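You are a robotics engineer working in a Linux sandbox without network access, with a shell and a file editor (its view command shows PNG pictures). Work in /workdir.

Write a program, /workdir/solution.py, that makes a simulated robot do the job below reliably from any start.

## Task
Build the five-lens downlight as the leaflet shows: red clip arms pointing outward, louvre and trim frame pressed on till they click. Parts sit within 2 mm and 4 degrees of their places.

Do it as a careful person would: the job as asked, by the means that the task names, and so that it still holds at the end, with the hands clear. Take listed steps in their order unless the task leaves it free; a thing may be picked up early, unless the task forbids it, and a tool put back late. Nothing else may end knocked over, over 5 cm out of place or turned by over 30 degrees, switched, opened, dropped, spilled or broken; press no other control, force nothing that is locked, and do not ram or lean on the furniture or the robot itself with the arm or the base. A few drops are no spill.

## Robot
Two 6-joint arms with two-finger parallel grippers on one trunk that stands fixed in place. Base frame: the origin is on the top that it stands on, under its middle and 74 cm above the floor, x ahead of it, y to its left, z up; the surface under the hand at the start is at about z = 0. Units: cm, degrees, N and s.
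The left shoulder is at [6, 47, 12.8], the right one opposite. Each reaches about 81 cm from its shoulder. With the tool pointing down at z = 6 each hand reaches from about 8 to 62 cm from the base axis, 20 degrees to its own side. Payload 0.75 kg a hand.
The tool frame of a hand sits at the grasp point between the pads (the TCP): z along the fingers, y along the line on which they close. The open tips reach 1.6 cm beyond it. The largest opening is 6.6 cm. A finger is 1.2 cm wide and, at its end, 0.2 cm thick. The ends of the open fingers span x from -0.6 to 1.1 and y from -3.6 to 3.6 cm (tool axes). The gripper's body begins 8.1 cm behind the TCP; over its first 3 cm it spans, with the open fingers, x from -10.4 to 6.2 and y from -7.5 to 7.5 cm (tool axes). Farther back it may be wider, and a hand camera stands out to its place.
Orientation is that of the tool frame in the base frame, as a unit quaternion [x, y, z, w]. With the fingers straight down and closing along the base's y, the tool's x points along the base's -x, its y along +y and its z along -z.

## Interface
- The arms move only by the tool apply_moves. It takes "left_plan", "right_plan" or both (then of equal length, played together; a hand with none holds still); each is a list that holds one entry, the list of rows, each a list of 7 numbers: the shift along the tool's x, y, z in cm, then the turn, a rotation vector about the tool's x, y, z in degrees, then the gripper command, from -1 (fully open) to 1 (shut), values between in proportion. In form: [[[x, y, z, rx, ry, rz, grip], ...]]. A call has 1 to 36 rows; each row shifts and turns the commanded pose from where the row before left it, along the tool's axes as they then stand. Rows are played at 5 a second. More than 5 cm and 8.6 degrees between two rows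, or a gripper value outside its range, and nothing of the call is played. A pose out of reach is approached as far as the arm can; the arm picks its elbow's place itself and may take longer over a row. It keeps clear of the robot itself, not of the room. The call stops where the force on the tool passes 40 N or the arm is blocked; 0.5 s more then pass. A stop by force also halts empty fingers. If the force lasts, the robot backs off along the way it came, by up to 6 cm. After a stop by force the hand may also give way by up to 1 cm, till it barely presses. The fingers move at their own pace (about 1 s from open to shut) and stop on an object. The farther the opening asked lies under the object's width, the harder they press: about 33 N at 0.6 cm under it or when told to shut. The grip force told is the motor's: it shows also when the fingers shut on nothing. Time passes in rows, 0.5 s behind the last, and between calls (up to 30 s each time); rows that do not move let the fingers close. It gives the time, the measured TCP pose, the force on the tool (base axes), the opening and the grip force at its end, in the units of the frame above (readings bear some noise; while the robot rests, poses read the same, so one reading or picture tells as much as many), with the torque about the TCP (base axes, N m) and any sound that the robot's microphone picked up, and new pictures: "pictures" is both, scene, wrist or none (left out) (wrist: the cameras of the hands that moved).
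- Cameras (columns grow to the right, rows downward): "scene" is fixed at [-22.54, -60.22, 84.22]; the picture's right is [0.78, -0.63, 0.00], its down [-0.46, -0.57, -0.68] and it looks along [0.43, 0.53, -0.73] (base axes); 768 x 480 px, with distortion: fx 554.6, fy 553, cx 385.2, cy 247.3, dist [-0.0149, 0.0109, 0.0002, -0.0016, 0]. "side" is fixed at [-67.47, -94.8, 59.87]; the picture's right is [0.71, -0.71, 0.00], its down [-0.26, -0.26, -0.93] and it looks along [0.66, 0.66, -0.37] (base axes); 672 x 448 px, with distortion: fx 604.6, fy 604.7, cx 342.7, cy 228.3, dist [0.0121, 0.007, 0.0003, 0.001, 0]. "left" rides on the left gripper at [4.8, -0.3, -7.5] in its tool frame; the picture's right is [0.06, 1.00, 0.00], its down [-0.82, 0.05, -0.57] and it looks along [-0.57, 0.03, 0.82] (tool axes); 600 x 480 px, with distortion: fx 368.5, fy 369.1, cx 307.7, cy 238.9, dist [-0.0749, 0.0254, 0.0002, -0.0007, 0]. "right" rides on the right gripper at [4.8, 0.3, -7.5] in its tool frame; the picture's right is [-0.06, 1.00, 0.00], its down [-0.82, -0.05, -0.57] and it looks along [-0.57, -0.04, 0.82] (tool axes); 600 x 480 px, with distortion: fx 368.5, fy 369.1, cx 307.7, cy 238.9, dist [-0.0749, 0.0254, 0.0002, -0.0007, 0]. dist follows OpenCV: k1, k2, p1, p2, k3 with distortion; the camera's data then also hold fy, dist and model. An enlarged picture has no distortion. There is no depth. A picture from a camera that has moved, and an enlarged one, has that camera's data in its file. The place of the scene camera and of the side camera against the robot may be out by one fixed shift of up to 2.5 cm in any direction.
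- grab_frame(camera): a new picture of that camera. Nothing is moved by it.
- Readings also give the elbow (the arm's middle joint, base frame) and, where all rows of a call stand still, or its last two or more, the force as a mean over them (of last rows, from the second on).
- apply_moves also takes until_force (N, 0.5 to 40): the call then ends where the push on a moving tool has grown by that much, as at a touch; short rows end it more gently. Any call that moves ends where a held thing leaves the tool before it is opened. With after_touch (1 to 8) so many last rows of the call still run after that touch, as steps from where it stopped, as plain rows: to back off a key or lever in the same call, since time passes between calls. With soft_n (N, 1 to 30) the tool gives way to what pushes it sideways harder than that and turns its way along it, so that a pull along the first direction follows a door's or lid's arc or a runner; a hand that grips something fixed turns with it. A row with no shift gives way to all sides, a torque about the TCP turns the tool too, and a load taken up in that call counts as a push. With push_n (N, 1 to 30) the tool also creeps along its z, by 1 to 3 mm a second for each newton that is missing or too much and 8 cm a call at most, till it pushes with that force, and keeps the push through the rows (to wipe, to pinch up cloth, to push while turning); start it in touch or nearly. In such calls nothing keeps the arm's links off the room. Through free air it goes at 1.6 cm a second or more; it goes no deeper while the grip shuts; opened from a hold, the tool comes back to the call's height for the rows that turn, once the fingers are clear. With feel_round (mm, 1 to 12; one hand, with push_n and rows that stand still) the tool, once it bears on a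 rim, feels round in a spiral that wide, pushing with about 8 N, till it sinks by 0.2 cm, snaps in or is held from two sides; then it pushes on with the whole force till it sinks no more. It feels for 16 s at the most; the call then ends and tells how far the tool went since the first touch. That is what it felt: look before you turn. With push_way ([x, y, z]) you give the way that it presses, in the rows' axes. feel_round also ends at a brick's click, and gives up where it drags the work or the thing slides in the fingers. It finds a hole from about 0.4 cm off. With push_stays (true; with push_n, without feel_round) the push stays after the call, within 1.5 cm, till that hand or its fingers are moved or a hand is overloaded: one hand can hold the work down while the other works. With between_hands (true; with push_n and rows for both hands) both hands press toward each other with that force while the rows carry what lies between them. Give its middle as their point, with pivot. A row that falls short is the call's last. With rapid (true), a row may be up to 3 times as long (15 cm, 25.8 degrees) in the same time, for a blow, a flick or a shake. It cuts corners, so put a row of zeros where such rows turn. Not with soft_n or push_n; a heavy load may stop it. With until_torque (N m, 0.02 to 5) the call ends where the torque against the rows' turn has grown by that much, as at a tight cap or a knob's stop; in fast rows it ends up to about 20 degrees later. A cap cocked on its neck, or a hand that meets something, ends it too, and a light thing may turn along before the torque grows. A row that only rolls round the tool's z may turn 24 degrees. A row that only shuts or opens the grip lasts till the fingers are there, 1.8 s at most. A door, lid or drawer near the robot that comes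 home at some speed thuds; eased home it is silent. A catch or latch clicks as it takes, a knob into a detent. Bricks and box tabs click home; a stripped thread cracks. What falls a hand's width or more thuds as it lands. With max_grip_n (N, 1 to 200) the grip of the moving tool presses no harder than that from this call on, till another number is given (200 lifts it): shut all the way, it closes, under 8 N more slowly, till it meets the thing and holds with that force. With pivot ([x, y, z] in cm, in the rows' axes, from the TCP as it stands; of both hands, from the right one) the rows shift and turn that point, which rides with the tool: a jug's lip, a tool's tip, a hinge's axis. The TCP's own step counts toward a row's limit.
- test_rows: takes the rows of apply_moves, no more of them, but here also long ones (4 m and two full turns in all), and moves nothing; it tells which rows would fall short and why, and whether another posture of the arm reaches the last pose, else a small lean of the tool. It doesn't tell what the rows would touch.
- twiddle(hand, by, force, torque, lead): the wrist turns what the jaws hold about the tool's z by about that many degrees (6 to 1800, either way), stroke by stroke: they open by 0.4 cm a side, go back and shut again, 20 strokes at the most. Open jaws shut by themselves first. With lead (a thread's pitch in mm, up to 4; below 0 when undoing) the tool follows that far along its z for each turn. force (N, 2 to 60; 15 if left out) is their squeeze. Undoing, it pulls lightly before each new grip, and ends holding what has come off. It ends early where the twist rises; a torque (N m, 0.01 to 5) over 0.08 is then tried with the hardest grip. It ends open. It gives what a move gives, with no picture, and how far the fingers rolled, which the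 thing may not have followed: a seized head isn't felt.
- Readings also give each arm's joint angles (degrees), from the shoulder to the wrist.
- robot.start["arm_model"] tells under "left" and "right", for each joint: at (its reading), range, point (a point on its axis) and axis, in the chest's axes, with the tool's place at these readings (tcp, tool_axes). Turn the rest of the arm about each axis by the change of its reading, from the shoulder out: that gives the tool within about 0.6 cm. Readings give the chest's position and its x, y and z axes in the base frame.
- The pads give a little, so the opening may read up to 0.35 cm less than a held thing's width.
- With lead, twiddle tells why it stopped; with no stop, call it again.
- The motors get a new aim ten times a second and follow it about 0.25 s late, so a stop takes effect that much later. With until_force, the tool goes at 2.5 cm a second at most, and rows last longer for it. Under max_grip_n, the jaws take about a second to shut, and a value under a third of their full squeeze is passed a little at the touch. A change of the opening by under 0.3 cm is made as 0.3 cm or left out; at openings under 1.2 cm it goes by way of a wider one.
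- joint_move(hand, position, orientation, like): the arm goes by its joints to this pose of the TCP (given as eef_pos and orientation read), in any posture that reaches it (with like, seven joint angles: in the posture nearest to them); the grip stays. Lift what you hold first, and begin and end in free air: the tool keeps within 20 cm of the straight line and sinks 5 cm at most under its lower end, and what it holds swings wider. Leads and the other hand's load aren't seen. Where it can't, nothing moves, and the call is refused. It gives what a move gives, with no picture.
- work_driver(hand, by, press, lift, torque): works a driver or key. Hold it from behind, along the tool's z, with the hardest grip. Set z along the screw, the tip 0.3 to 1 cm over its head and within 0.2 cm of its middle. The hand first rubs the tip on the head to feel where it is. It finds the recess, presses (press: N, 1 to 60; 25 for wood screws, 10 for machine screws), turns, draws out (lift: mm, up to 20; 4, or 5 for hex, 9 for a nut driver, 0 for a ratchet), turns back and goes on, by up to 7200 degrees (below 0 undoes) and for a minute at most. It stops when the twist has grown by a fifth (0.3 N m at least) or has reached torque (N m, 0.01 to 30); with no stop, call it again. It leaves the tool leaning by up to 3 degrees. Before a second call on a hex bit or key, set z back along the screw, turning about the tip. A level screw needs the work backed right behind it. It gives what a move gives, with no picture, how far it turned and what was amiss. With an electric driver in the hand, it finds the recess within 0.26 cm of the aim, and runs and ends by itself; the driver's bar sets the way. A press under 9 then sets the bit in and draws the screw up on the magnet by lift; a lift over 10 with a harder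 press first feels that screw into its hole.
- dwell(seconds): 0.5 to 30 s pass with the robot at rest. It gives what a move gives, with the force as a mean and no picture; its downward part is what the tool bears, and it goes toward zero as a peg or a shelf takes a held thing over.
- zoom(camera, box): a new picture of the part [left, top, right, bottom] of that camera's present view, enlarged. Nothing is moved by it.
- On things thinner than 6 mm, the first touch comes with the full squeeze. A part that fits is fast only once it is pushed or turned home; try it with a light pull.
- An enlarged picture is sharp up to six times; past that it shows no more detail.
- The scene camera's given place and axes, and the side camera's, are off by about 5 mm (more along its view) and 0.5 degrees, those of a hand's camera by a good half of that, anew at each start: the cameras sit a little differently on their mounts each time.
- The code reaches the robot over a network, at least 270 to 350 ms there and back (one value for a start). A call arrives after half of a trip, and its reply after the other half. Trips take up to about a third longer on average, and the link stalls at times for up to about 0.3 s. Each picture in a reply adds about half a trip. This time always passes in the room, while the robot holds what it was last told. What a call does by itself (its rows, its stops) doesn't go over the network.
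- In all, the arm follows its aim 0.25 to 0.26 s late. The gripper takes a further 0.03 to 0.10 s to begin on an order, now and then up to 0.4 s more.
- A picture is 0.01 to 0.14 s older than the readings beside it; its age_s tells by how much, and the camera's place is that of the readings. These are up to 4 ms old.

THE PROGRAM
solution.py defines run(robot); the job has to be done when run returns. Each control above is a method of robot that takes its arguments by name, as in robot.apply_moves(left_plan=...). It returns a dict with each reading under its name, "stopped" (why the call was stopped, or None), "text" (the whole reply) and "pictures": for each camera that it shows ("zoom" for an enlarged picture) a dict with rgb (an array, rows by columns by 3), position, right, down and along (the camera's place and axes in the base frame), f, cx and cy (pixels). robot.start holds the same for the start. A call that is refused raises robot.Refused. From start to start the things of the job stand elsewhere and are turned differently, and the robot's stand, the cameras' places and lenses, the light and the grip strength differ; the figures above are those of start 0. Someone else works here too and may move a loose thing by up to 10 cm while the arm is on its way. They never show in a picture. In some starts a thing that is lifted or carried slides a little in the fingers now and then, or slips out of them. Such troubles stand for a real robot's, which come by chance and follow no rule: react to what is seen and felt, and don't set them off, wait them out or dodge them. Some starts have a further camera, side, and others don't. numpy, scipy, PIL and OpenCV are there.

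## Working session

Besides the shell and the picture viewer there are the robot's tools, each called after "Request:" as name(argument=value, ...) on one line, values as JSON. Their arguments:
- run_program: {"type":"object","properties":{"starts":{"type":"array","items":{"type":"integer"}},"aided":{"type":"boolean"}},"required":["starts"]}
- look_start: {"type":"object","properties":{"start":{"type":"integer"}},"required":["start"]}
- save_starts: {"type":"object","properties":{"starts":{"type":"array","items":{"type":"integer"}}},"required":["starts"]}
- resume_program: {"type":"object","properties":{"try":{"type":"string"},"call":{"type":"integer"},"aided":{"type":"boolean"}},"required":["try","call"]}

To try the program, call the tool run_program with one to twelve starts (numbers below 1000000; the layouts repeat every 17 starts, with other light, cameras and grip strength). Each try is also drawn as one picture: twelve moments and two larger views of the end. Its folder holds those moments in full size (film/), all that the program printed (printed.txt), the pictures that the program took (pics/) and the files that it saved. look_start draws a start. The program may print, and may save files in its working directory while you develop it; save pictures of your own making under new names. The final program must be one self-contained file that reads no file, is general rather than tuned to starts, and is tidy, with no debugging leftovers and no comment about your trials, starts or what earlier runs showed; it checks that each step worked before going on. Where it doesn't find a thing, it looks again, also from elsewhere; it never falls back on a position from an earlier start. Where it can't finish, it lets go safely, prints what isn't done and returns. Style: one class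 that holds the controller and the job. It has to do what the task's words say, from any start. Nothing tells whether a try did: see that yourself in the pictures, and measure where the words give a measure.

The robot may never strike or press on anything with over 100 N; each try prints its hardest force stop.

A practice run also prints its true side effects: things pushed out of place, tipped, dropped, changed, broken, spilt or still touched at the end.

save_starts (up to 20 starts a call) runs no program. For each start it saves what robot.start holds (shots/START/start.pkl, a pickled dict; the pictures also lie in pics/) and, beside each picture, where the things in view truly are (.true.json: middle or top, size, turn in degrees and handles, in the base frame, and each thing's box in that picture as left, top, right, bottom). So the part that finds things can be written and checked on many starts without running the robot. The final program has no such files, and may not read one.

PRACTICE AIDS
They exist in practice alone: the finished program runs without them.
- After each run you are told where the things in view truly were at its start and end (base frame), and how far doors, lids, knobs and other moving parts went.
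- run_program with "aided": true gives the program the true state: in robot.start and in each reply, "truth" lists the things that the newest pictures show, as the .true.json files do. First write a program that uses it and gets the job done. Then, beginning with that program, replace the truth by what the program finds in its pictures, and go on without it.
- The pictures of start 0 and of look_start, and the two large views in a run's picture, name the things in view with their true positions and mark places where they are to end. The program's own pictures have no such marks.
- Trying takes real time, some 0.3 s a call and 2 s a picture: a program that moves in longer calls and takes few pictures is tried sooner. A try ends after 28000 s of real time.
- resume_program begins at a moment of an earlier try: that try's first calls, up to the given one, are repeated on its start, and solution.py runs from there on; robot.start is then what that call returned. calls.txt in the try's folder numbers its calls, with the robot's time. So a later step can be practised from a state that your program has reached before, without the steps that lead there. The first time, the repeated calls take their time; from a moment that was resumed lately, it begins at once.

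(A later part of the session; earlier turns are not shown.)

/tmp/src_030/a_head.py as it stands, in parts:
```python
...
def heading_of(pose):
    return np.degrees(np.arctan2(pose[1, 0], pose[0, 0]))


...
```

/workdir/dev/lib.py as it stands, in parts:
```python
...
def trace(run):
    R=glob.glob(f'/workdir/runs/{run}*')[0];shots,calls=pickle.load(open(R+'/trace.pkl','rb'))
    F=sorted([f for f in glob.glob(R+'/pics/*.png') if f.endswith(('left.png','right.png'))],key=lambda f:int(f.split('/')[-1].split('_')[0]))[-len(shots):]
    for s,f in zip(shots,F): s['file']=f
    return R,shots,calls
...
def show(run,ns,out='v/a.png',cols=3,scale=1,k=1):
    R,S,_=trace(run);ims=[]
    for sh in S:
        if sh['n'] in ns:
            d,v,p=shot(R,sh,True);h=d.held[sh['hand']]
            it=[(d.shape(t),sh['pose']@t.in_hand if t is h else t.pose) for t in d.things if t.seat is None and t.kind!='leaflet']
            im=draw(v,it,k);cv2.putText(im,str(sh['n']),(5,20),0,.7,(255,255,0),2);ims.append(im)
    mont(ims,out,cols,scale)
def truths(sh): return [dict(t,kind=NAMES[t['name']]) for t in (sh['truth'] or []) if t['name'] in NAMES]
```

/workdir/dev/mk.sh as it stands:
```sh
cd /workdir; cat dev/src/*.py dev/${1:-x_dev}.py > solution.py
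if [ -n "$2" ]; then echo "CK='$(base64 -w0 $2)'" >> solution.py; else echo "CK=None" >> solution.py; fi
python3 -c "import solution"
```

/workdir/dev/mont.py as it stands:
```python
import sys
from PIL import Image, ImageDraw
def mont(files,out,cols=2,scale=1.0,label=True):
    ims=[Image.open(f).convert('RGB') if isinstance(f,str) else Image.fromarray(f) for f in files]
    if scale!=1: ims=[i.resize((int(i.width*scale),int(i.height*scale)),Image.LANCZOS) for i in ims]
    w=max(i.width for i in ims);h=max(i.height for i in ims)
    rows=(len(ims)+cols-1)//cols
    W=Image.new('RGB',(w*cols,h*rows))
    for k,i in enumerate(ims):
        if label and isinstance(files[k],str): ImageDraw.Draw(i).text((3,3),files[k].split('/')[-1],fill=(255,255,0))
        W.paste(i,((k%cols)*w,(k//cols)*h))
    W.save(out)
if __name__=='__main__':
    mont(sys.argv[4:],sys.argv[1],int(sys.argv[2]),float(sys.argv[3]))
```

```bash
cd /workdir && sh dev/mk.sh && cp -r dev/src /tmp/src_032
```

```text
(no output)
```

Request:
run_program(starts=[57,60,61,63,64,65,66,68], aided=true)

```text
start 57: the program ran to its end; ended at 3157 s after 1445 calls; force stops 0; side effects: none; picture: runs/032_start57/film.png
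truly, at the start (base frame, cm): narrow downlight body middle [34.6, -6.4, 1.4], turned 89.0 degrees; wide led board middle [30.6, 25.5, 1.7], turned -94.0 degrees; lens carrier middle [13.9, -18.5, 0.7], turned 85.0 degrees; cone lens middle [44.8, 28.4, 0.8], turned 53.0 degrees; cone lens middle [47.7, 8.6, 0.8], turned -32.0 degrees; cone lens middle [25.4, 36.4, 1.4], turned 156.0 degrees; cone lens middle [24.7, 3.2, 0.8], turned 34.0 degrees; cone lens middle [14.7, -1.6, 0.8], turned 9.0 degrees; spring clip middle [2.7, 12.5, 0.3], turned 163.0 degrees; spring clip middle [44.3, 21.1, 0.3], turned 83.0 degrees; glare louvre middle [40.8, -12.1, 1.3], turned 95.0 degrees; trim frame middle [38.5, -29.9, 0.6], turned 13.0 degrees; kitting board middle [30.6, 25.5, 1.0], turned -94.0 degrees; leaflet middle [61.3, -0.9, 13.3], turned -91.0 degrees
truly, at the end (base frame, cm): narrow downlight body middle [32.8, -1.1, 1.4], turned -120.0 degrees; wide led board middle [32.8, -1.1, 2.0], turned -120.0 degrees; lens carrier middle [32.8, -1.1, 2.7], turned 60.0 degrees; cone lens middle [35.5, 3.5, 3.1], turned -30.0 degrees; cone lens middle [31.5, -3.5, 3.1], turned -121.0 degrees; cone lens middle [34.2, 1.2, 3.1], turned -100.0 degrees; cone lens middle [32.9, -1.1, 3.1], turned 104.0 degrees; cone lens middle [30.1, -5.8, 3.1], turned 69.0 degrees; spring clip middle [28.1, -9.3, 2.0], turned -120.0 degrees; spring clip middle [37.5, 7.1, 2.0], turned 60.0 degrees; glare louvre middle [32.8, -1.1, 4.1], turned 60.0 degrees; trim frame middle [38.5, -29.9, 0.6], turned 13.0 degrees; kitting board middle [30.6, 25.5, 1.0], turned -94.0 degrees
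Setback: the lens is not where it was.
Setback: the clip is not where it was.
Setback: the body cannot be seen.
Setback: the body was not found.
Setback: the body was not found.
Setback: the body was not found.
Setback: the body was not found.
Setback: the body was not found.
Setback: the body was not found.
Not done: trim

start 60: the program ran to its end; ended at 1762 s after 882 calls; force stops 0; side effects: none; picture: runs/032_start60/film.png
truly, at the start (base frame, cm): narrow downlight body middle [12.5, -20.2, 1.4], turned 30.0 degrees; wide led board middle [26.5, 24.2, 1.7], turned -90.0 degrees; lens carrier middle [22.2, -34.9, 0.7], turned -169.0 degrees; cone lens middle [23.0, 39.0, 0.8], turned -12.0 degrees; cone lens middle [29.6, -3.0, 0.8], turned -169.0 degrees; cone lens middle [30.2, 4.1, 0.8], turned -143.0 degrees; cone lens middle [13.5, 2.2, 0.8], turned 41.0 degrees; cone lens middle [19.8, -0.7, 0.8], turned -142.0 degrees; spring clip middle [43.5, 37.1, 0.3], turned 128.0 degrees; spring clip middle [39.7, 19.4, 0.3], turned -5.0 degrees; glare louvre middle [35.7, -9.8, 1.3], turned 161.0 degrees; trim frame middle [35.2, -23.3, 0.6], turned -6.0 degrees; leaflet middle [56.4, 1.6, 13.3], turned -88.0 degrees; kitting board middle [26.5, 24.2, 1.0], turned -90.0 degrees
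truly, at the end (base frame, cm): narrow downlight body middle [30.3, 6.7, 1.4], turned -178.0 degrees; wide led board middle [30.2, 6.7, 2.0], turned 2.0 degrees; lens carrier middle [30.2, 6.7, 2.7], turned -178.0 degrees; cone lens middle [27.5, 6.6, 3.1], turned 86.0 degrees; cone lens middle [24.8, 6.5, 3.1], turned -3.0 degrees; cone lens middle [32.9, 6.7, 3.1], turned -97.0 degrees; cone lens middle [30.3, 6.6, 3.1], turned -168.0 degrees; cone lens middle [35.6, 6.8, 3.1], turned 43.0 degrees; spring clip middle [20.8, 6.4, 2.0], turned -178.0 degrees; spring clip middle [39.7, 7.0, 2.0], turned 2.0 degrees; glare louvre middle [30.3, 6.7, 4.1], turned 2.0 degrees; trim frame middle [30.3, 6.7, 5.1], turned -178.0 degrees; kitting board middle [26.5, 24.2, 1.0], turned -90.0 degrees
Setback: the board did not go in.
Setback: the lens is not where it was.
Setback: the lens is not where it was.
The downlight is built.

start 61: the program ran to its end; ended at 1624 s after 876 calls; force stops 0; side effects: none; picture: runs/032_start61/film.png
truly, at the start (base frame, cm): narrow downlight body middle [40.7, -27.0, 1.4], turned -6.0 degrees; wide led board middle [29.0, 24.1, 1.7], turned -91.0 degrees; lens carrier middle [16.5, -29.1, 0.7], turned -140.0 degrees; cone lens middle [21.1, 29.8, 1.4], turned -129.0 degrees; cone lens middle [45.2, 27.2, 0.8], turned 40.0 degrees; cone lens middle [30.1, -3.1, 0.8], turned 103.0 degrees; cone lens middle [26.5, 5.3, 0.8], turned -41.0 degrees; cone lens middle [21.6, 15.6, 1.4], turned 37.0 degrees; spring clip middle [44.8, 1.0, 0.3], turned 74.0 degrees; spring clip middle [13.0, 23.6, 0.3], turned 179.0 degrees; glare louvre middle [14.1, -7.4, 1.3], turned 152.0 degrees; trim frame middle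 [40.1, -11.9, 0.6], turned 104.0 degrees; kitting board middle [29.0, 24.1, 1.0], turned -91.0 degrees; leaflet middle [62.0, -6.0, 13.3], turned -89.0 degrees
truly, at the end (base frame, cm): narrow downlight body middle [27.9, 0.3, 1.4], turned -76.0 degrees; wide led board middle [27.8, 0.3, 2.0], turned 104.0 degrees; lens carrier middle [27.9, 0.3, 2.7], turned 104.0 degrees; cone lens middle [28.5, -2.3, 3.1], turned 24.0 degrees; cone lens middle [26.5, 5.6, 3.1], turned 59.0 degrees; cone lens middle [29.2, -5.0, 3.1], turned 84.0 degrees; cone lens middle [27.2, 2.9, 3.1], turned -120.0 degrees; cone lens middle [27.9, 0.3, 3.1], turned -14.0 degrees; spring clip middle [25.5, 9.4, 2.0], turned 104.0 degrees; spring clip middle [30.2, -8.9, 2.0], turned -76.0 degrees; glare louvre middle [27.9, 0.3, 4.1], turned 105.0 degrees; trim frame middle [27.9, 0.3, 5.1], turned -75.0 degrees; kitting board middle [29.0, 24.1, 1.0], turned -91.0 degrees
Setback: the board did not go in.
The downlight is built.

start 63: the program ran to its end; ended at 1657 s after 893 calls; force stops 0; side effects: none; picture: runs/032_start63/film.png
truly, at the start (base frame, cm): narrow downlight body middle [21.7, -14.8, 1.4], turned -29.0 degrees; wide led board middle [31.5, 24.2, 1.7], turned -90.0 degrees; lens carrier middle [42.6, -5.3, 0.7], turned 58.0 degrees; cone lens middle [14.1, 15.1, 0.8], turned -155.0 degrees; cone lens middle [23.4, 22.9, 1.4], turned 38.0 degrees; cone lens middle [32.3, 44.0, 0.8], turned 155.0 degrees; cone lens middle [31.4, -5.8, 0.8], turned 133.0 degrees; cone lens middle [16.5, 22.6, 0.8], turned -105.0 degrees; spring clip middle [25.6, -3.1, 0.3], turned 73.0 degrees; spring clip middle [30.4, 4.7, 0.3], turned -101.0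 degrees; glare louvre middle [36.1, -22.4, 1.3], turned 91.0 degrees; trim frame middle [54.6, -31.5, 0.6], turned 161.0 degrees; kitting board middle [31.5, 24.2, 1.0], turned -90.0 degrees; leaflet middle [60.1, -3.2, 13.3], turned -92.0 degrees
truly, at the end (base frame, cm): narrow downlight body middle [35.3, -1.1, 1.4], turned 75.0 degrees; wide led board middle [35.3, -1.0, 2.0], turned 75.0 degrees; lens carrier middle [35.3, -1.1, 2.7], turned -105.0 degrees; cone lens middle [35.3, -1.0, 3.1], turned -78.0 degrees; cone lens middle [36.8, 4.1, 3.1], turned -18.0 degrees; cone lens middle [36.0, 1.6, 3.1], turned 48.0 degrees; cone lens middle [33.9, -6.3, 3.1], turned 48.0 degrees; cone lens middle [34.6, -3.7, 3.1], turned -54.0 degrees; spring clip middle [37.8, 8.0, 2.0], turned 75.0 degrees; spring clip middle [32.8, -10.2, 2.0], turned -105.0 degrees; glare louvre middle [35.3, -1.1, 4.1], turned -105.0 degrees; trim frame middle [35.3, -1.1, 5.1], turned -105.0 degrees; kitting board middle [31.5, 24.2, 1.0], turned -90.0 degrees
Setback: the lens is not where it was.
Setback: the lens is not where it was.
Setback: the lens is not where it was.
The downlight is built.

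start 64: the program ran to its end; ended at 1495 s after 780 calls; force stops 0; side effects: none; picture: runs/032_start64/film.png
truly, at the start (base frame, cm): narrow downlight body middle [27.2, -10.0, 1.4], turned 91.0 degrees; wide led board middle [29.2, 21.3, 1.7], turned -82.0 degrees; lens carrier middle [36.5, -27.8, 0.7], turned 8.0 degrees; cone lens middle [46.8, 23.5, 0.8], turned 58.0 degrees; cone lens middle [37.5, 5.2, 0.8], turned -29.0 degrees; cone lens middle [23.2, 16.0, 1.4], turned 170.0 degrees; cone lens middle [31.2, 33.5, 0.9], turned -165.0 degrees; cone lens middle [9.1, 2.5, 0.8], turned 5.0 degrees; spring clip middle [29.7, 41.1, 0.3], turned -50.0 degrees; spring clip middle [45.7, 8.3, 0.3], turned 115.0 degrees; glare louvre middle [39.7, -9.0, 1.3], turned 135.0 degrees; trim frame middle [31.5, -37.5, 0.6], turned -168.0 degrees; kitting board middle [29.2, 21.3, 1.0], turned -82.0 degrees; leaflet middle [60.5, -1.5, 13.3], turned -87.0 degrees
truly, at the end (base frame, cm): narrow downlight body middle [28.8, -4.1, 1.4], turned 62.0 degrees; wide led board middle [28.8, -4.0, 2.0], turned -118.0 degrees; lens carrier middle [28.8, -4.1, 2.7], turned -118.0 degrees; cone lens middle [31.3, 0.6, 3.1], turned -109.0 degrees; cone lens middle [26.3, -8.9, 3.1], turned -57.0 degrees; cone lens middle [30.0, -1.7, 3.1], turned -1.0 degrees; cone lens middle [28.8, -4.1, 3.1], turned 20.0 degrees; cone lens middle [27.5, -6.5, 3.1], turned 64.0 degrees; spring clip middle [33.3, 4.2, 2.0], turned 62.0 degrees; spring clip middle [24.3, -12.4, 2.0], turned -118.0 degrees; glare louvre middle [28.8, -4.1, 4.1], turned 62.0 degrees; trim frame middle [28.8, -4.1, 5.1], turned -118.0 degrees; kitting board middle [29.2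, 21.3, 1.0], turned -82.0 degrees
Setback: the lens is not where it was.
Setback: the lens is not where it was.
The downlight is built.

start 65: the program ran to its end; ended at 2191 s after 1144 calls; force stops 0; side effects: none; picture: runs/032_start65/film.png
truly, at the start (base frame, cm): narrow downlight body middle [26.3, -30.2, 1.4], turned 77.0 degrees; wide led board middle [27.2, 22.1, 1.7], turned -91.0 degrees; lens carrier middle [2.0, -16.0, 0.7], turned 18.0 degrees; cone lens middle [43.4, 27.2, 0.8], turned -162.0 degrees; cone lens middle [40.0, 38.5, 0.8], turned -162.0 degrees; cone lens middle [8.4, 18.5, 0.8], turned -161.0 degrees; cone lens middle [18.4, 33.9, 0.9], turned -63.0 degrees; cone lens middle [24.8, 3.9, 0.8], turned 73.0 degrees; spring clip middle [31.0, 5.6, 0.3], turned -8.0 degrees; spring clip middle [3.1, 17.3, 0.3], turned -83.0 degrees; glare louvre middle [21.8, -13.6, 1.3], turned -28.0 degrees; trim frame middle [35.7, -30.0, 0.6], turned -96.0 degrees; kitting board middle [27.2, 22.1, 1.0], turned -91.0 degrees; leaflet middle [55.3, 0.9, 13.3], turned -88.0 degrees
truly, at the end (base frame, cm): narrow downlight body middle [28.3, -3.6, 1.4], turned -13.0 degrees; wide led board middle [28.2, -3.6, 2.0], turned 167.0 degrees; lens carrier middle [28.3, -3.6, 2.7], turned 167.0 degrees; cone lens middle [25.8, -3.0, 3.1], turned 84.0 degrees; cone lens middle [23.1, -2.4, 3.1], turned 64.0 degrees; cone lens middle [33.6, -4.8, 3.1], turned -3.0 degrees; cone lens middle [28.3, -3.6, 3.1], turned -108.0 degrees; cone lens middle [31.0, -4.3, 3.1], turned 141.0 degrees; spring clip middle [19.1, -1.5, 2.0], turned 167.0 degrees; spring clip middle [37.5, -5.8, 2.0], turned -13.0 degrees; glare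 louvre middle [28.3, -3.6, 4.1], turned -13.0 degrees; trim frame middle [28.3, -3.6, 5.1], turned -13.0 degrees; kitting board middle [27.2, 22.1, 1.0], turned -91.0 degrees
Setback: the board did not go in.
Setback: the board did not go in.
Setback: the board did not go in.
Setback: the board did not go in.
Setback: the board did not go in.
Setback: the board did not go in.
Setback: the carrier is not where it was.
Setback: the lens is not where it was.
The downlight is built.

start 66: the program ran to its end; ended at 1602 s after 796 calls; force stops 0; side effects: none; picture: runs/032_start66/film.png
truly, at the start (base frame, cm): narrow downlight body middle [25.0, -3.9, 1.4], turned 156.0 degrees; wide led board middle [26.5, 24.2, 1.7], turned -90.0 degrees; lens carrier middle [9.9, -24.2, 0.7], turned 12.0 degrees; cone lens middle [47.5, 21.0, 0.8], turned -167.0 degrees; cone lens middle [10.3, 19.7, 0.8], turned 42.0 degrees; cone lens middle [24.1, 7.7, 0.8], turned 159.0 degrees; cone lens middle [39.8, 31.9, 0.8], turned -169.0 degrees; cone lens middle [39.1, -5.3, 0.8], turned -90.0 degrees; spring clip middle [14.6, 11.5, 0.3], turned -117.0 degrees; spring clip middle [8.1, 24.6, 0.3], turned 176.0 degrees; glare louvre middle [7.9, -15.2, 1.3], turned 171.0 degrees; trim frame middle [31.4, -23.1, 0.6], turned 117.0 degrees; leaflet middle [54.5, -5.1, 13.3], turned -85.0 degrees; kitting board middle [26.5, 24.2, 1.0], turned -90.0 degrees
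truly, at the end (base frame, cm): narrow downlight body middle [25.4, -2.6, 1.4], turned 151.0 degrees; wide led board middle [25.3, -2.6, 2.0], turned -28.0 degrees; lens carrier middle [25.3, -2.6, 2.7], turned -28.0 degrees; cone lens middle [27.7, -3.9, 3.1], turned -109.0 degrees; cone lens middle [30.1, -5.1, 3.1], turned -175.0 degrees; cone lens middle [25.4, -2.6, 3.1], turned 79.0 degrees; cone lens middle [20.5, 0.0, 3.1], turned -74.0 degrees; cone lens middle [22.9, -1.4, 3.1], turned -19.0 degrees; spring clip middle [33.7, -7.2, 2.0], turned -29.0 degrees; spring clip middle [17.1, 1.9, 2.0], turned 151.0 degrees; glare louvre middle [25.4, -2.6, 4.1], turned -28.0 degrees; trim frame middle [25.4, -2.6, 5.1], turned -28.0 degrees; kitting board middle [26.5, 24.2, 1.0], turned -90.0 degrees
Setback: the lens is not where it was.
Setback: the lens is not where it was.
The downlight is built.

start 68: the program ran to its end; ended at 1788 s after 904 calls; force stops 1, the hardest at 52 N; side effects: none; picture: runs/032_start68/film.png
truly, at the start (base frame, cm): narrow downlight body middle [19.3, -1.9, 1.4], turned -176.0 degrees; wide led board middle [21.5, 24.2, 1.7], turned -90.0 degrees; lens carrier middle [-2.5, -23.9, 0.7], turned 152.0 degrees; cone lens middle [33.3, 24.7, 0.8], turned -153.0 degrees; cone lens middle [7.9, 21.8, 0.8], turned -21.0 degrees; cone lens middle [14.9, 16.2, 1.4], turned 179.0 degrees; cone lens middle [9.2, 16.6, 0.8], turned -97.0 degrees; cone lens middle [35.4, -5.0, 0.8], turned -3.0 degrees; spring clip middle [31.1, 44.5, 0.3], turned 49.0 degrees; spring clip middle [30.6, 14.2, 1.1], turned 173.0 degrees; glare louvre middle [9.2, -9.7, 1.3], turned -2.0 degrees; trim frame middle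 [25.9, -16.0, 0.6], turned -78.0 degrees; leaflet middle [51.2, -1.3, 13.3], turned -92.0 degrees; kitting board middle [21.5, 24.2, 1.0], turned -90.0 degrees
truly, at the end (base frame, cm): narrow downlight body middle [27.0, 3.9, 1.4], turned 28.0 degrees; wide led board middle [27.1, 3.9, 2.0], turned -152.0 degrees; lens carrier middle [27.0, 3.9, 2.7], turned 28.0 degrees; cone lens middle [29.4, 5.2, 3.1], turned -55.0 degrees; cone lens middle [31.7, 6.5, 3.1], turned -127.0 degrees; cone lens middle [27.0, 4.0, 3.1], turned -162.0 degrees; cone lens middle [22.2, 1.4, 3.1], turned -90.0 degrees; cone lens middle [24.6, 2.6, 3.1], turned -70.0 degrees; spring clip middle [18.7, -0.6, 2.0], turned -152.0 degrees; spring clip middle [35.3, 8.4, 2.0], turned 28.0 degrees; glare louvre middle [27.0, 3.9, 4.1], turned 28.0 degrees; trim frame middle [27.0, 3.9, 5.1], turned -152.0 degrees; kitting board middle [21.5, 24.2, 1.0], turned -90.0 degrees
Setback: there is no way to the carrier.
Setback: the arm was stopped.
The downlight is built.
```

```bash
cd /workdir; grep -n "SETBACK" -B7 runs/032_start57/log.txt | cut -c1-170 | head -70; for s in 60 63 64 66 65; do echo == $s; grep "SETBACK the lens" -B4 runs/032_start$s/log.txt | cut -c1-150; done
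```

```text
141-432 846s lowered [-0.05 -0.06  0.48 -0.12 -0.1  -0.04]
142-438 858s inspect 0.76
143-438 858s judge lens 0.66 1.0 [-0.   -0.   -0.07  0.12 -0.    0.  ]
144-438 858s    wedged 0.33 0.34 0.12 0.08
145-438 858s == add lens
146-438 858s fetch lens left 1.7 [23.76 39.51  0.16]
147-441 867s   track lens 0.06 [ 1.23  1.41  0.01 -0.    0.    0.  ]
148:441 867s SETBACK the lens is not where it was
--
291-668 1278s in hand [  0.83  -0.01  -0.15  -0.91 -69.85  -2.44] 1.48
292-671 1286s   hold 0.74 0.74 [ 0.   -0.01  0.    0.02 -0.   -0.06]
293-682 1306s fetch clip right 2.4 [22.07 -0.35  1.65]
294-687 1316s   track body 0.14 [ 0.85 -0.26  0.55 -2.67 -1.77  1.53]
295-726 1402s   track body 0.1 [ 0.88  0.17 -0.48  3.75  0.43  2.13]
296-756 1475s   track body 0.68 [ 0.92 -2.34  0.15 -2.35 -0.23  2.03]
297-759 1481s   track clip 0.25 [-0.91 -1.36 -0.69  0.01  0.23 -0.51]
298:759 1481s SETBACK the clip is not where it was
--
364-869 1679s REPLY None ['heard: snap']
365-869 1680s press 8 [-0.    0.   -0.13  0.21 -0.15  0.12] [1.7, 3.0, 14.5]
366-876 1693s inspect 0.82
367-876 1693s judge louvre 0.87 1.0 [ 0.    0.    0.01  0.04 -0.04  0.01]
368-876 1693s == add trim
369-917 1804s fetch trim right 1.0 [ 37.47 -28.7   -0.25]
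370-920 1814s   track body 0.18 [-0.2  -0.33 -0.28 -0.96 -0.32  1.34]
371:989 1998s SETBACK the body cannot be seen
372-989 1998s == add trim
373:1060 2182s SETBACK the body was not found
374-1060 2182s == add trim
375:1131 2373s SETBACK the body was not found
376-1131 2373s == add trim
377:1202 2550s SETBACK the body was not found
378-1228 2630s == add trim
379:1301 2827s SETBACK the body was not found
380-1301 2827s == add trim
381:1372 3004s SETBACK the body was not found
382-1372 3004s == add trim
383:1443 3150s SETBACK the body was not found
== 60
292 611s == add lens
292 611s fetch lens left -0.8 [39.78 24.19  0.03]
296 620s grasp [0.   0.   0.79 0.   0.   0.  ]
302 638s   track lens 0.02 [ 0.25 -0.23  0.34  0.    0.   -0.  ]
302 638s SETBACK the lens is not where it was
303 641s == add lens
303 641s fetch lens left -0.9 [39.82 24.2   0.05]
306 649s   track lens 0.03 [ 0.23  1.05 -0.26  0.   -0.   -0.  ]
306 649s SETBACK the lens is not where it was
== 63
467 900s == add lens
467 900s fetch lens left 2.3 [16.29 22.71  0.  ]
471 907s grasp [  0.09   0.     0.8    0.   -10.     0.  ]
478 919s   track lens 0.0 [ 0.31 -0.02  0.32  0.    0.   -2.  ]
478 919s SETBACK the lens is not where it was
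479 922s == add lens
479 922s fetch lens left 2.3 [16.26 22.65  0.16]
482 927s   track lens 0.0 [-0.18  0.16 -0.   -0.   -0.   -2.  ]
482 927s SETBACK the lens is not where it was
--
488 941s    stray 0.33 [ -0.69   0.58   1.    13.73  51.15 -27.81]
488 941s fetch lens right 33.1 [33.63 -3.3   3.12]
493 954s   track body 0.71 [ 0.27  1.72 -0.34 -0.09  0.19  0.76]
496 959s   track lens 0.27 [ 0.72 -0.2  -0.58 -0.01 -0.01  2.  ]
496 959s SETBACK the lens is not where it was
== 64
263 514s == add lens
263 514s fetch lens left 0.0 [37.72  5.11  0.04]
267 522s grasp [0.   0.   0.79 0.   0.   0.  ]
270 530s   track lens 0.0 [-0.33 -0.13 -0.25  0.   -0.    2.  ]
270 530s SETBACK the lens is not where it was
271 533s == add lens
271 533s fetch lens left 0.0 [37.45  5.    0.18]
274 539s   track lens 0.0 [-0.1   0.12  0.68  0.   -0.    0.  ]
274 539s SETBACK the lens is not where it was
== 66
194 394s fetch lens left 1.5 [41.09 32.59  0.12]
199 408s   track body 0.53 [ 0.03  1.99 -0.63  1.23 -3.02  3.6 ]
203 415s grasp [0.   0.   0.79 0.   0.   0.  ]
208 427s   track lens 0.01 [ 0.3   0.22  0.18 -0.   -0.   -2.  ]
208 427s SETBACK the lens is not where it was
209 430s == add lens
209 430s fetch lens left -0.4 [39.95 33.07  0.09]
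212 437s   track lens 0.01 [-0.27 -0.58  0.9   0.    0.   -2.  ]
212 437s SETBACK the lens is not where it was
== 65
736 1419s    wedged 0.5 0.31 0.07 0.1
736 1419s    stray 0.5 [  0.04  -0.88   0.73 -30.84  30.8   86.13]
736 1419s fetch lens left 4.8 [21.96  6.08  1.  ]
739 1427s   track lens 0.43 [ 0.08  1.2  -0.38 -0.    0.01 -2.  ]
739 1427s SETBACK the lens is not where it was
```

```bash
cd /workdir && python3 - <<'E'
exec(open('dev/lib.py').read())
R,S,C=trace('032_start57')
for sh in S:
    if 660<sh['n']<1000:
        b=[t for t in sh['things'] if t['kind']=='body'];tb=[t for t in truths(sh) if t['kind']=='body']
        print(sh['n'],sh['hand'],sh['pose'][:3,3],[(t['pose'][:3,3],round(heading_of(t['pose']))) for t in b],[(t['centre'],t['yaw']) for t in tb])
show('032_start57',[687,726,756,876,920,921],cols=3,scale=.8)
E
sed -n 285,300p runs/032_start57/log.txt | cut -c1-150
```

```text
661 left [ 4.59 12.04  1.71] [(array([33.85, -1.  ,  0.11]), -121)] [([32.9, -1.1, 1.4], -120.0)]
668 left [ 3.97 12.52  6.29] [(array([33.85, -1.  ,  0.11]), -121)] [([32.9, -1.1, 1.4], -120.0)]
671 left [21.84 -0.42  7.29] [(array([33.85, -1.  ,  0.11]), -121)] [([32.9, -1.1, 1.4], -120.0)]
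687 right [32.56 -0.58 12.05] [(array([33.85, -1.  ,  0.11]), -121)] [([32.9, -1.1, 1.4], -120.0)]
688 right [32.57 -0.55 12.06] [(array([33.85, -1.  ,  0.11]), -121)] [([32.9, -1.1, 1.4], -120.0)]
691 right [26.67 -0.94 20.82] [] [([32.9, -1.1, 1.4], -120.0)]
697 left [52.16 36.38 20.43] [] [([32.9, -1.1, 1.4], -120.0)]
700 left [51.13 27.63 21.92] [] [([32.9, -1.1, 1.4], -120.0)]
703 left [50.42 29.06 19.72] [] [([32.9, -1.1, 1.4], -120.0)]
706 left [43.66 38.92 22.54] [] [([32.9, -1.1, 1.4], -120.0)]
709 left [44.49 24.52 23.06] [] [([32.9, -1.1, 1.4], -120.0)]
712 left [39.    8.84 21.87] [] [([32.9, -1.1, 1.4], -120.0)]
715 left [22.55 39.09 23.42] [] [([32.9, -1.1, 1.4], -120.0)]
718 left [24.45 24.01 23.08] [] [([32.9, -1.1, 1.4], -120.0)]
721 left [23.36  6.94 22.8 ] [] [([32.9, -1.1, 1.4], -120.0)]
726 right [32.52 -0.57 12.33] [(array([33.68, -1.05,  0.08]), -120)] [([32.9, -1.1, 1.4], -120.0)]
727 right [32.53 -0.54 12.35] [(array([33.68, -1.05,  0.08]), -120)] [([32.9, -1.1, 1.4], -120.0)]
730 right [26.86 -0.99 20.56] [] [([32.9, -1.1, 1.4], -120.0)]
736 left [52.31 36.36 20.19] [] [([32.9, -1.1, 1.4], -120.0)]
739 left [51.3  27.6  21.95] [] [([32.9, -1.1, 1.4], -120.0)]
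742 left [50.74 28.97 19.66] [] [([32.9, -1.1, 1.4], -120.0)]
745 left [42.81 37.85 22.6 ] [] [([32.9, -1.1, 1.4], -120.0)]
748 left [43.15 25.87 23.11] [] [([32.9, -1.1, 1.4], -120.0)]
751 left [37.14  9.08 21.99] [] [([32.9, -1.1, 1.4], -120.0)]
756 right [34.01 -1.63 12.21] [(array([33.23, -0.57,  0.02]), -121)] [([32.9, -1.1, 1.4], -120.0)]
759 right [22.   -5.18  7.56] [(array([30.74, -0.17,  0.08]), -119)] [([32.9, -1.1, 1.4], -120.0)]
763 right [31.21 -1.01 12.25] [(array([30.74, -0.17,  0.08]), -119)] [([32.9, -1.1, 1.4], -120.0)]
766 right [28.94 -5.54 11.78] [(array([30.76, -0.16,  0.06]), -118)] [([32.9, -1.1, 1.4], -120.0)]
769 right [19.96 -3.51  7.24] [(array([30.8 , -0.12,  0.05]), -118)] [([32.9, -1.1, 1.4], -120.0)]
774 right [19.47 -0.44  3.74] [(array([30.8 , -0.12,  0.05]), -118)] [([32.9, -1.1, 1.4], -120.0)]
776 right [19.37  0.64  1.55] [(array([30.8 , -0.12,  0.05]), -118)] [([32.9, -1.1, 1.4], -120.0)]
784 right [19.39  1.22  6.35] [(array([30.8 , -0.12,  0.05]), -118)] [([32.9, -1.1, 1.4], -120.0)]
787 right [33.06 -5.36  7.68] [(array([30.8 , -0.12,  0.05]), -118)] [([32.9, -1.1, 1.4], -120.0)]
789 right [29.73 -8.51  5.5 ] [(array([30.84, -0.12,  0.09]), -118)] [([32.9, -1.1, 1.4], -120.0)]
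792 right [24.13 -5.49  5.22] [(array([30.96, -0.04,  0.1 ]), -118)] [([32.9, -1.1, 1.4], -120.0)]
803 right [27.22 -6.99  4.03] [(array([30.94, -0.04,  0.08]), -118)] [([32.9, -1.1, 1.4], -120.0)]
813 right [27.14 -7.06  2.35] [(array([30.94, -0.04,  0.08]), -118)] [([32.9, -1.1, 1.4], -120.0)]
819 right [36.   -3.18 10.21] [(array([30.94, -0.04,  0.08]), -118)] [([32.9, -1.1, 1.4], -120.0)]
822 right [ 38.86 -11.51   8.13] [(array([30.81, -0.04,  0.26]), -118)] [([32.9, -1.1, 1.4], -120.0)]
826 right [ 39.14 -10.82   4.  ] [(array([30.81, -0.04,  0.26]), -118)] [([32.9, -1.1, 1.4], -120.0)]
831 right [ 39.11 -11.02   1.5 ] [(array([30.81, -0.04,  0.26]), -118)] [([32.9, -1.1, 1.4], -120.0)]
838 right [ 39.17 -11.12   5.65] [(array([30.81, -0.04,  0.26]), -118)] [([32.9, -1.1, 1.4], -120.0)]
841 right [34.66 -2.99  9.19] [(array([30.81, -0.04,  0.26]), -118)] [([32.9, -1.1, 1.4], -120.0)]
843 right [34.55 -2.74  5.98] [(array([30.93, -0.21, -0.02]), -118)] [([32.9, -1.1, 1.4], -120.0)]
846 right [26.78  1.81  6.26] [(array([30.96, -0.2 , -0.04]), -119)] [([32.9, -1.1, 1.4], -120.0)]
858 right [30.85 -0.25  4.74] [(array([31.01, -0.22, -0.08]), -118)] [([32.9, -1.1, 1.4], -120.0)]
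866 right [30.71 -0.29  3.65] [(array([31.01, -0.22, -0.08]), -118)] [([32.8, -1.1, 1.5], -120.0)]
876 right [31.7  -1.11 11.4 ] [(array([31.01, -0.22, -0.08]), -118)] [([32.8, -1.1, 1.4], -120.0)]
882 left [51.67 33.42 20.41] [(array([30.81, -0.19, -0.01]), -118)] [([32.8, -1.1, 1.4], -120.0)]
885 left [51.98 27.29 21.93] [(array([30.81, -0.19, -0.01]), -118)] [([32.8, -1.1, 1.4], -120.0)]
888 left [40.81 41.11 23.04] [(array([30.81, -0.19, -0.01]), -118)] [([32.8, -1.1, 1.4], -120.0)]
891 left [44.67 25.31 23.04] [(array([30.81, -0.19, -0.01]), -118)] [([32.8, -1.1, 1.4], -120.0)]
894 left [43.55 15.89 22.07] [(array([30.81, -0.19, -0.01]), -118)] [([32.8, -1.1, 1.4], -120.0)]
897 left [19.92 42.32 23.63] [(array([30.81, -0.19, -0.01]), -118)] [([32.8, -1.1, 1.4], -120.0)]
900 left [21.17 24.91 23.15] [(array([30.81, -0.19, -0.01]), -118)] [([32.8, -1.1, 1.4], -120.0)]
903 left [24.19  4.88 22.84] [(array([33.54, -1.27, -0.02]), -120)] [([32.8, -1.1, 1.4], -120.0)]
906 left [11.04 42.69 23.53] [(array([33.8 , -1.06,  0.04]), -120)] [([32.8, -1.1, 1.4], -120.0)]
909 left [ 8.76 21.51 23.25] [(array([33.8 , -1.06,  0.04]), -120)] [([32.8, -1.1, 1.4], -120.0)]
912 left [ 8.09  7.86 22.82] [(array([33.8 , -1.06,  0.04]), -120)] [([32.8, -1.1, 1.4], -120.0)]
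917 right [ 40.3  -41.22  23.01] [(array([34.05, -1.3 ,  0.15]), -120)] [([32.8, -1.1, 1.4], -120.0)]
920 right [32.76 -1.06 12.13] [(array([34.05, -1.3 ,  0.15]), -120)] [([32.8, -1.1, 1.4], -120.0)]
921 right [32.77 -1.02 12.15] [(array([34.05, -1.3 ,  0.15]), -120)] [([32.8, -1.1, 1.4], -120.0)]
924 right [26.91 -1.35 20.7 ] [] [([32.8, -1.1, 1.4], -120.0)]
930 left [52.52 36.48 20.32] [] [([32.8, -1.1, 1.4], -120.0)]
933 left [51.42 27.45 21.83] [] [([32.8, -1.1, 1.4], -120.0)]
936 left [50.88 28.95 19.74] [] [([32.8, -1.1, 1.4], -120.0)]
939 left [42.83 41.95 22.84] [] [([32.8, -1.1, 1.4], -120.0)]
942 left [45.04 25.36 22.82] [] [([32.8, -1.1, 1.4], -120.0)]
945 left [38.17 10.14 19.67] [] [([32.8, -1.1, 1.4], -120.0)]
948 left [21.75 40.3  23.51] [] [([32.8, -1.1, 1.4], -120.0)]
951 left [25.21 19.24 23.02] [] [([32.8, -1.1, 1.4], -120.0)]
954 left [25.78  5.78 22.85] [] [([32.8, -1.1, 1.4], -120.0)]
957 left [11.03 20.41 23.24] [] [([32.8, -1.1, 1.4], -120.0)]
960 left [10.65  5.99 22.78] [] [([32.8, -1.1, 1.4], -120.0)]
965 right [ 41.68 -40.38  23.26] [] [([32.8, -1.1, 1.4], -120.0)]
968 right [ 44.87 -24.57  22.82] [] [([32.8, -1.1, 1.4], -120.0)]
971 right [37.87 -9.54 22.08] [] [([32.8, -1.1, 1.4], -120.0)]
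974 right [ 22.09 -43.36  23.63] [] [([32.8, -1.1, 1.4], -120.0)]
977 right [ 19.96 -25.15  23.25] [] [([32.8, -1.1, 1.4], -120.0)]
980 right [24.18 -5.63 22.93] [] [([32.8, -1.1, 1.4], -120.0)]
983 right [  4.98 -42.07  23.74] [] [([32.8, -1.1, 1.4], -120.0)]
986 right [  5.53 -21.33  23.18] [] [([32.8, -1.1, 1.4], -120.0)]
989 right [ 12.8  -12.49  20.45] [] [([32.8, -1.1, 1.4], -120.0)]
992 right [33.78 -8.56 21.78] [] [([32.8, -1.1, 1.4], -120.0)]
998 left [52.56 36.64 20.58] [] [([32.8, -1.1, 1.4], -120.0)]
652 1246s fetch clip left 50.1 [ 4.61 12.34  1.42]
656 1258s grasp [  0.54   0.    -0.15   0.   -70.     0.  ]
658 1264s   track clip 0.79 [-0.04  0.05  0.06  0.45  0.92  0.11]
661 1268s   track clip 0.77 [ 0.02  0.04  0.01 -0.29  0.43 -0.06]
668 1278s     refit 0.72 [ 0.04 -0.02 -0.04 -0.63 -0.88  2.36]
668 1278s   hold 0.34 0.72 [ 0.04 -0.02 -0.04 -0.63 -0.88  2.36]
668 1278s in hand [  0.83  -0.01  -0.15  -0.91 -69.85  -2.44] 1.48
671 1286s   hold 0.74 0.74 [ 0.   -0.01  0.    0.02 -0.   -0.06]
682 1306s fetch clip right 2.4 [22.07 -0.35  1.65]
687 1316s   track body 0.14 [ 0.85 -0.26  0.55 -2.67 -1.77  1.53]
726 1402s   track body 0.1 [ 0.88  0.17 -0.48  3.75  0.43  2.13]
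756 1475s   track body 0.68 [ 0.92 -2.34  0.15 -2.35 -0.23  2.03]
759 1481s   track clip 0.25 [-0.91 -1.36 -0.69  0.01  0.23 -0.51]
759 1481s SETBACK the clip is not where it was
760 1489s == add clip
763 1494s inspect 0.58
```

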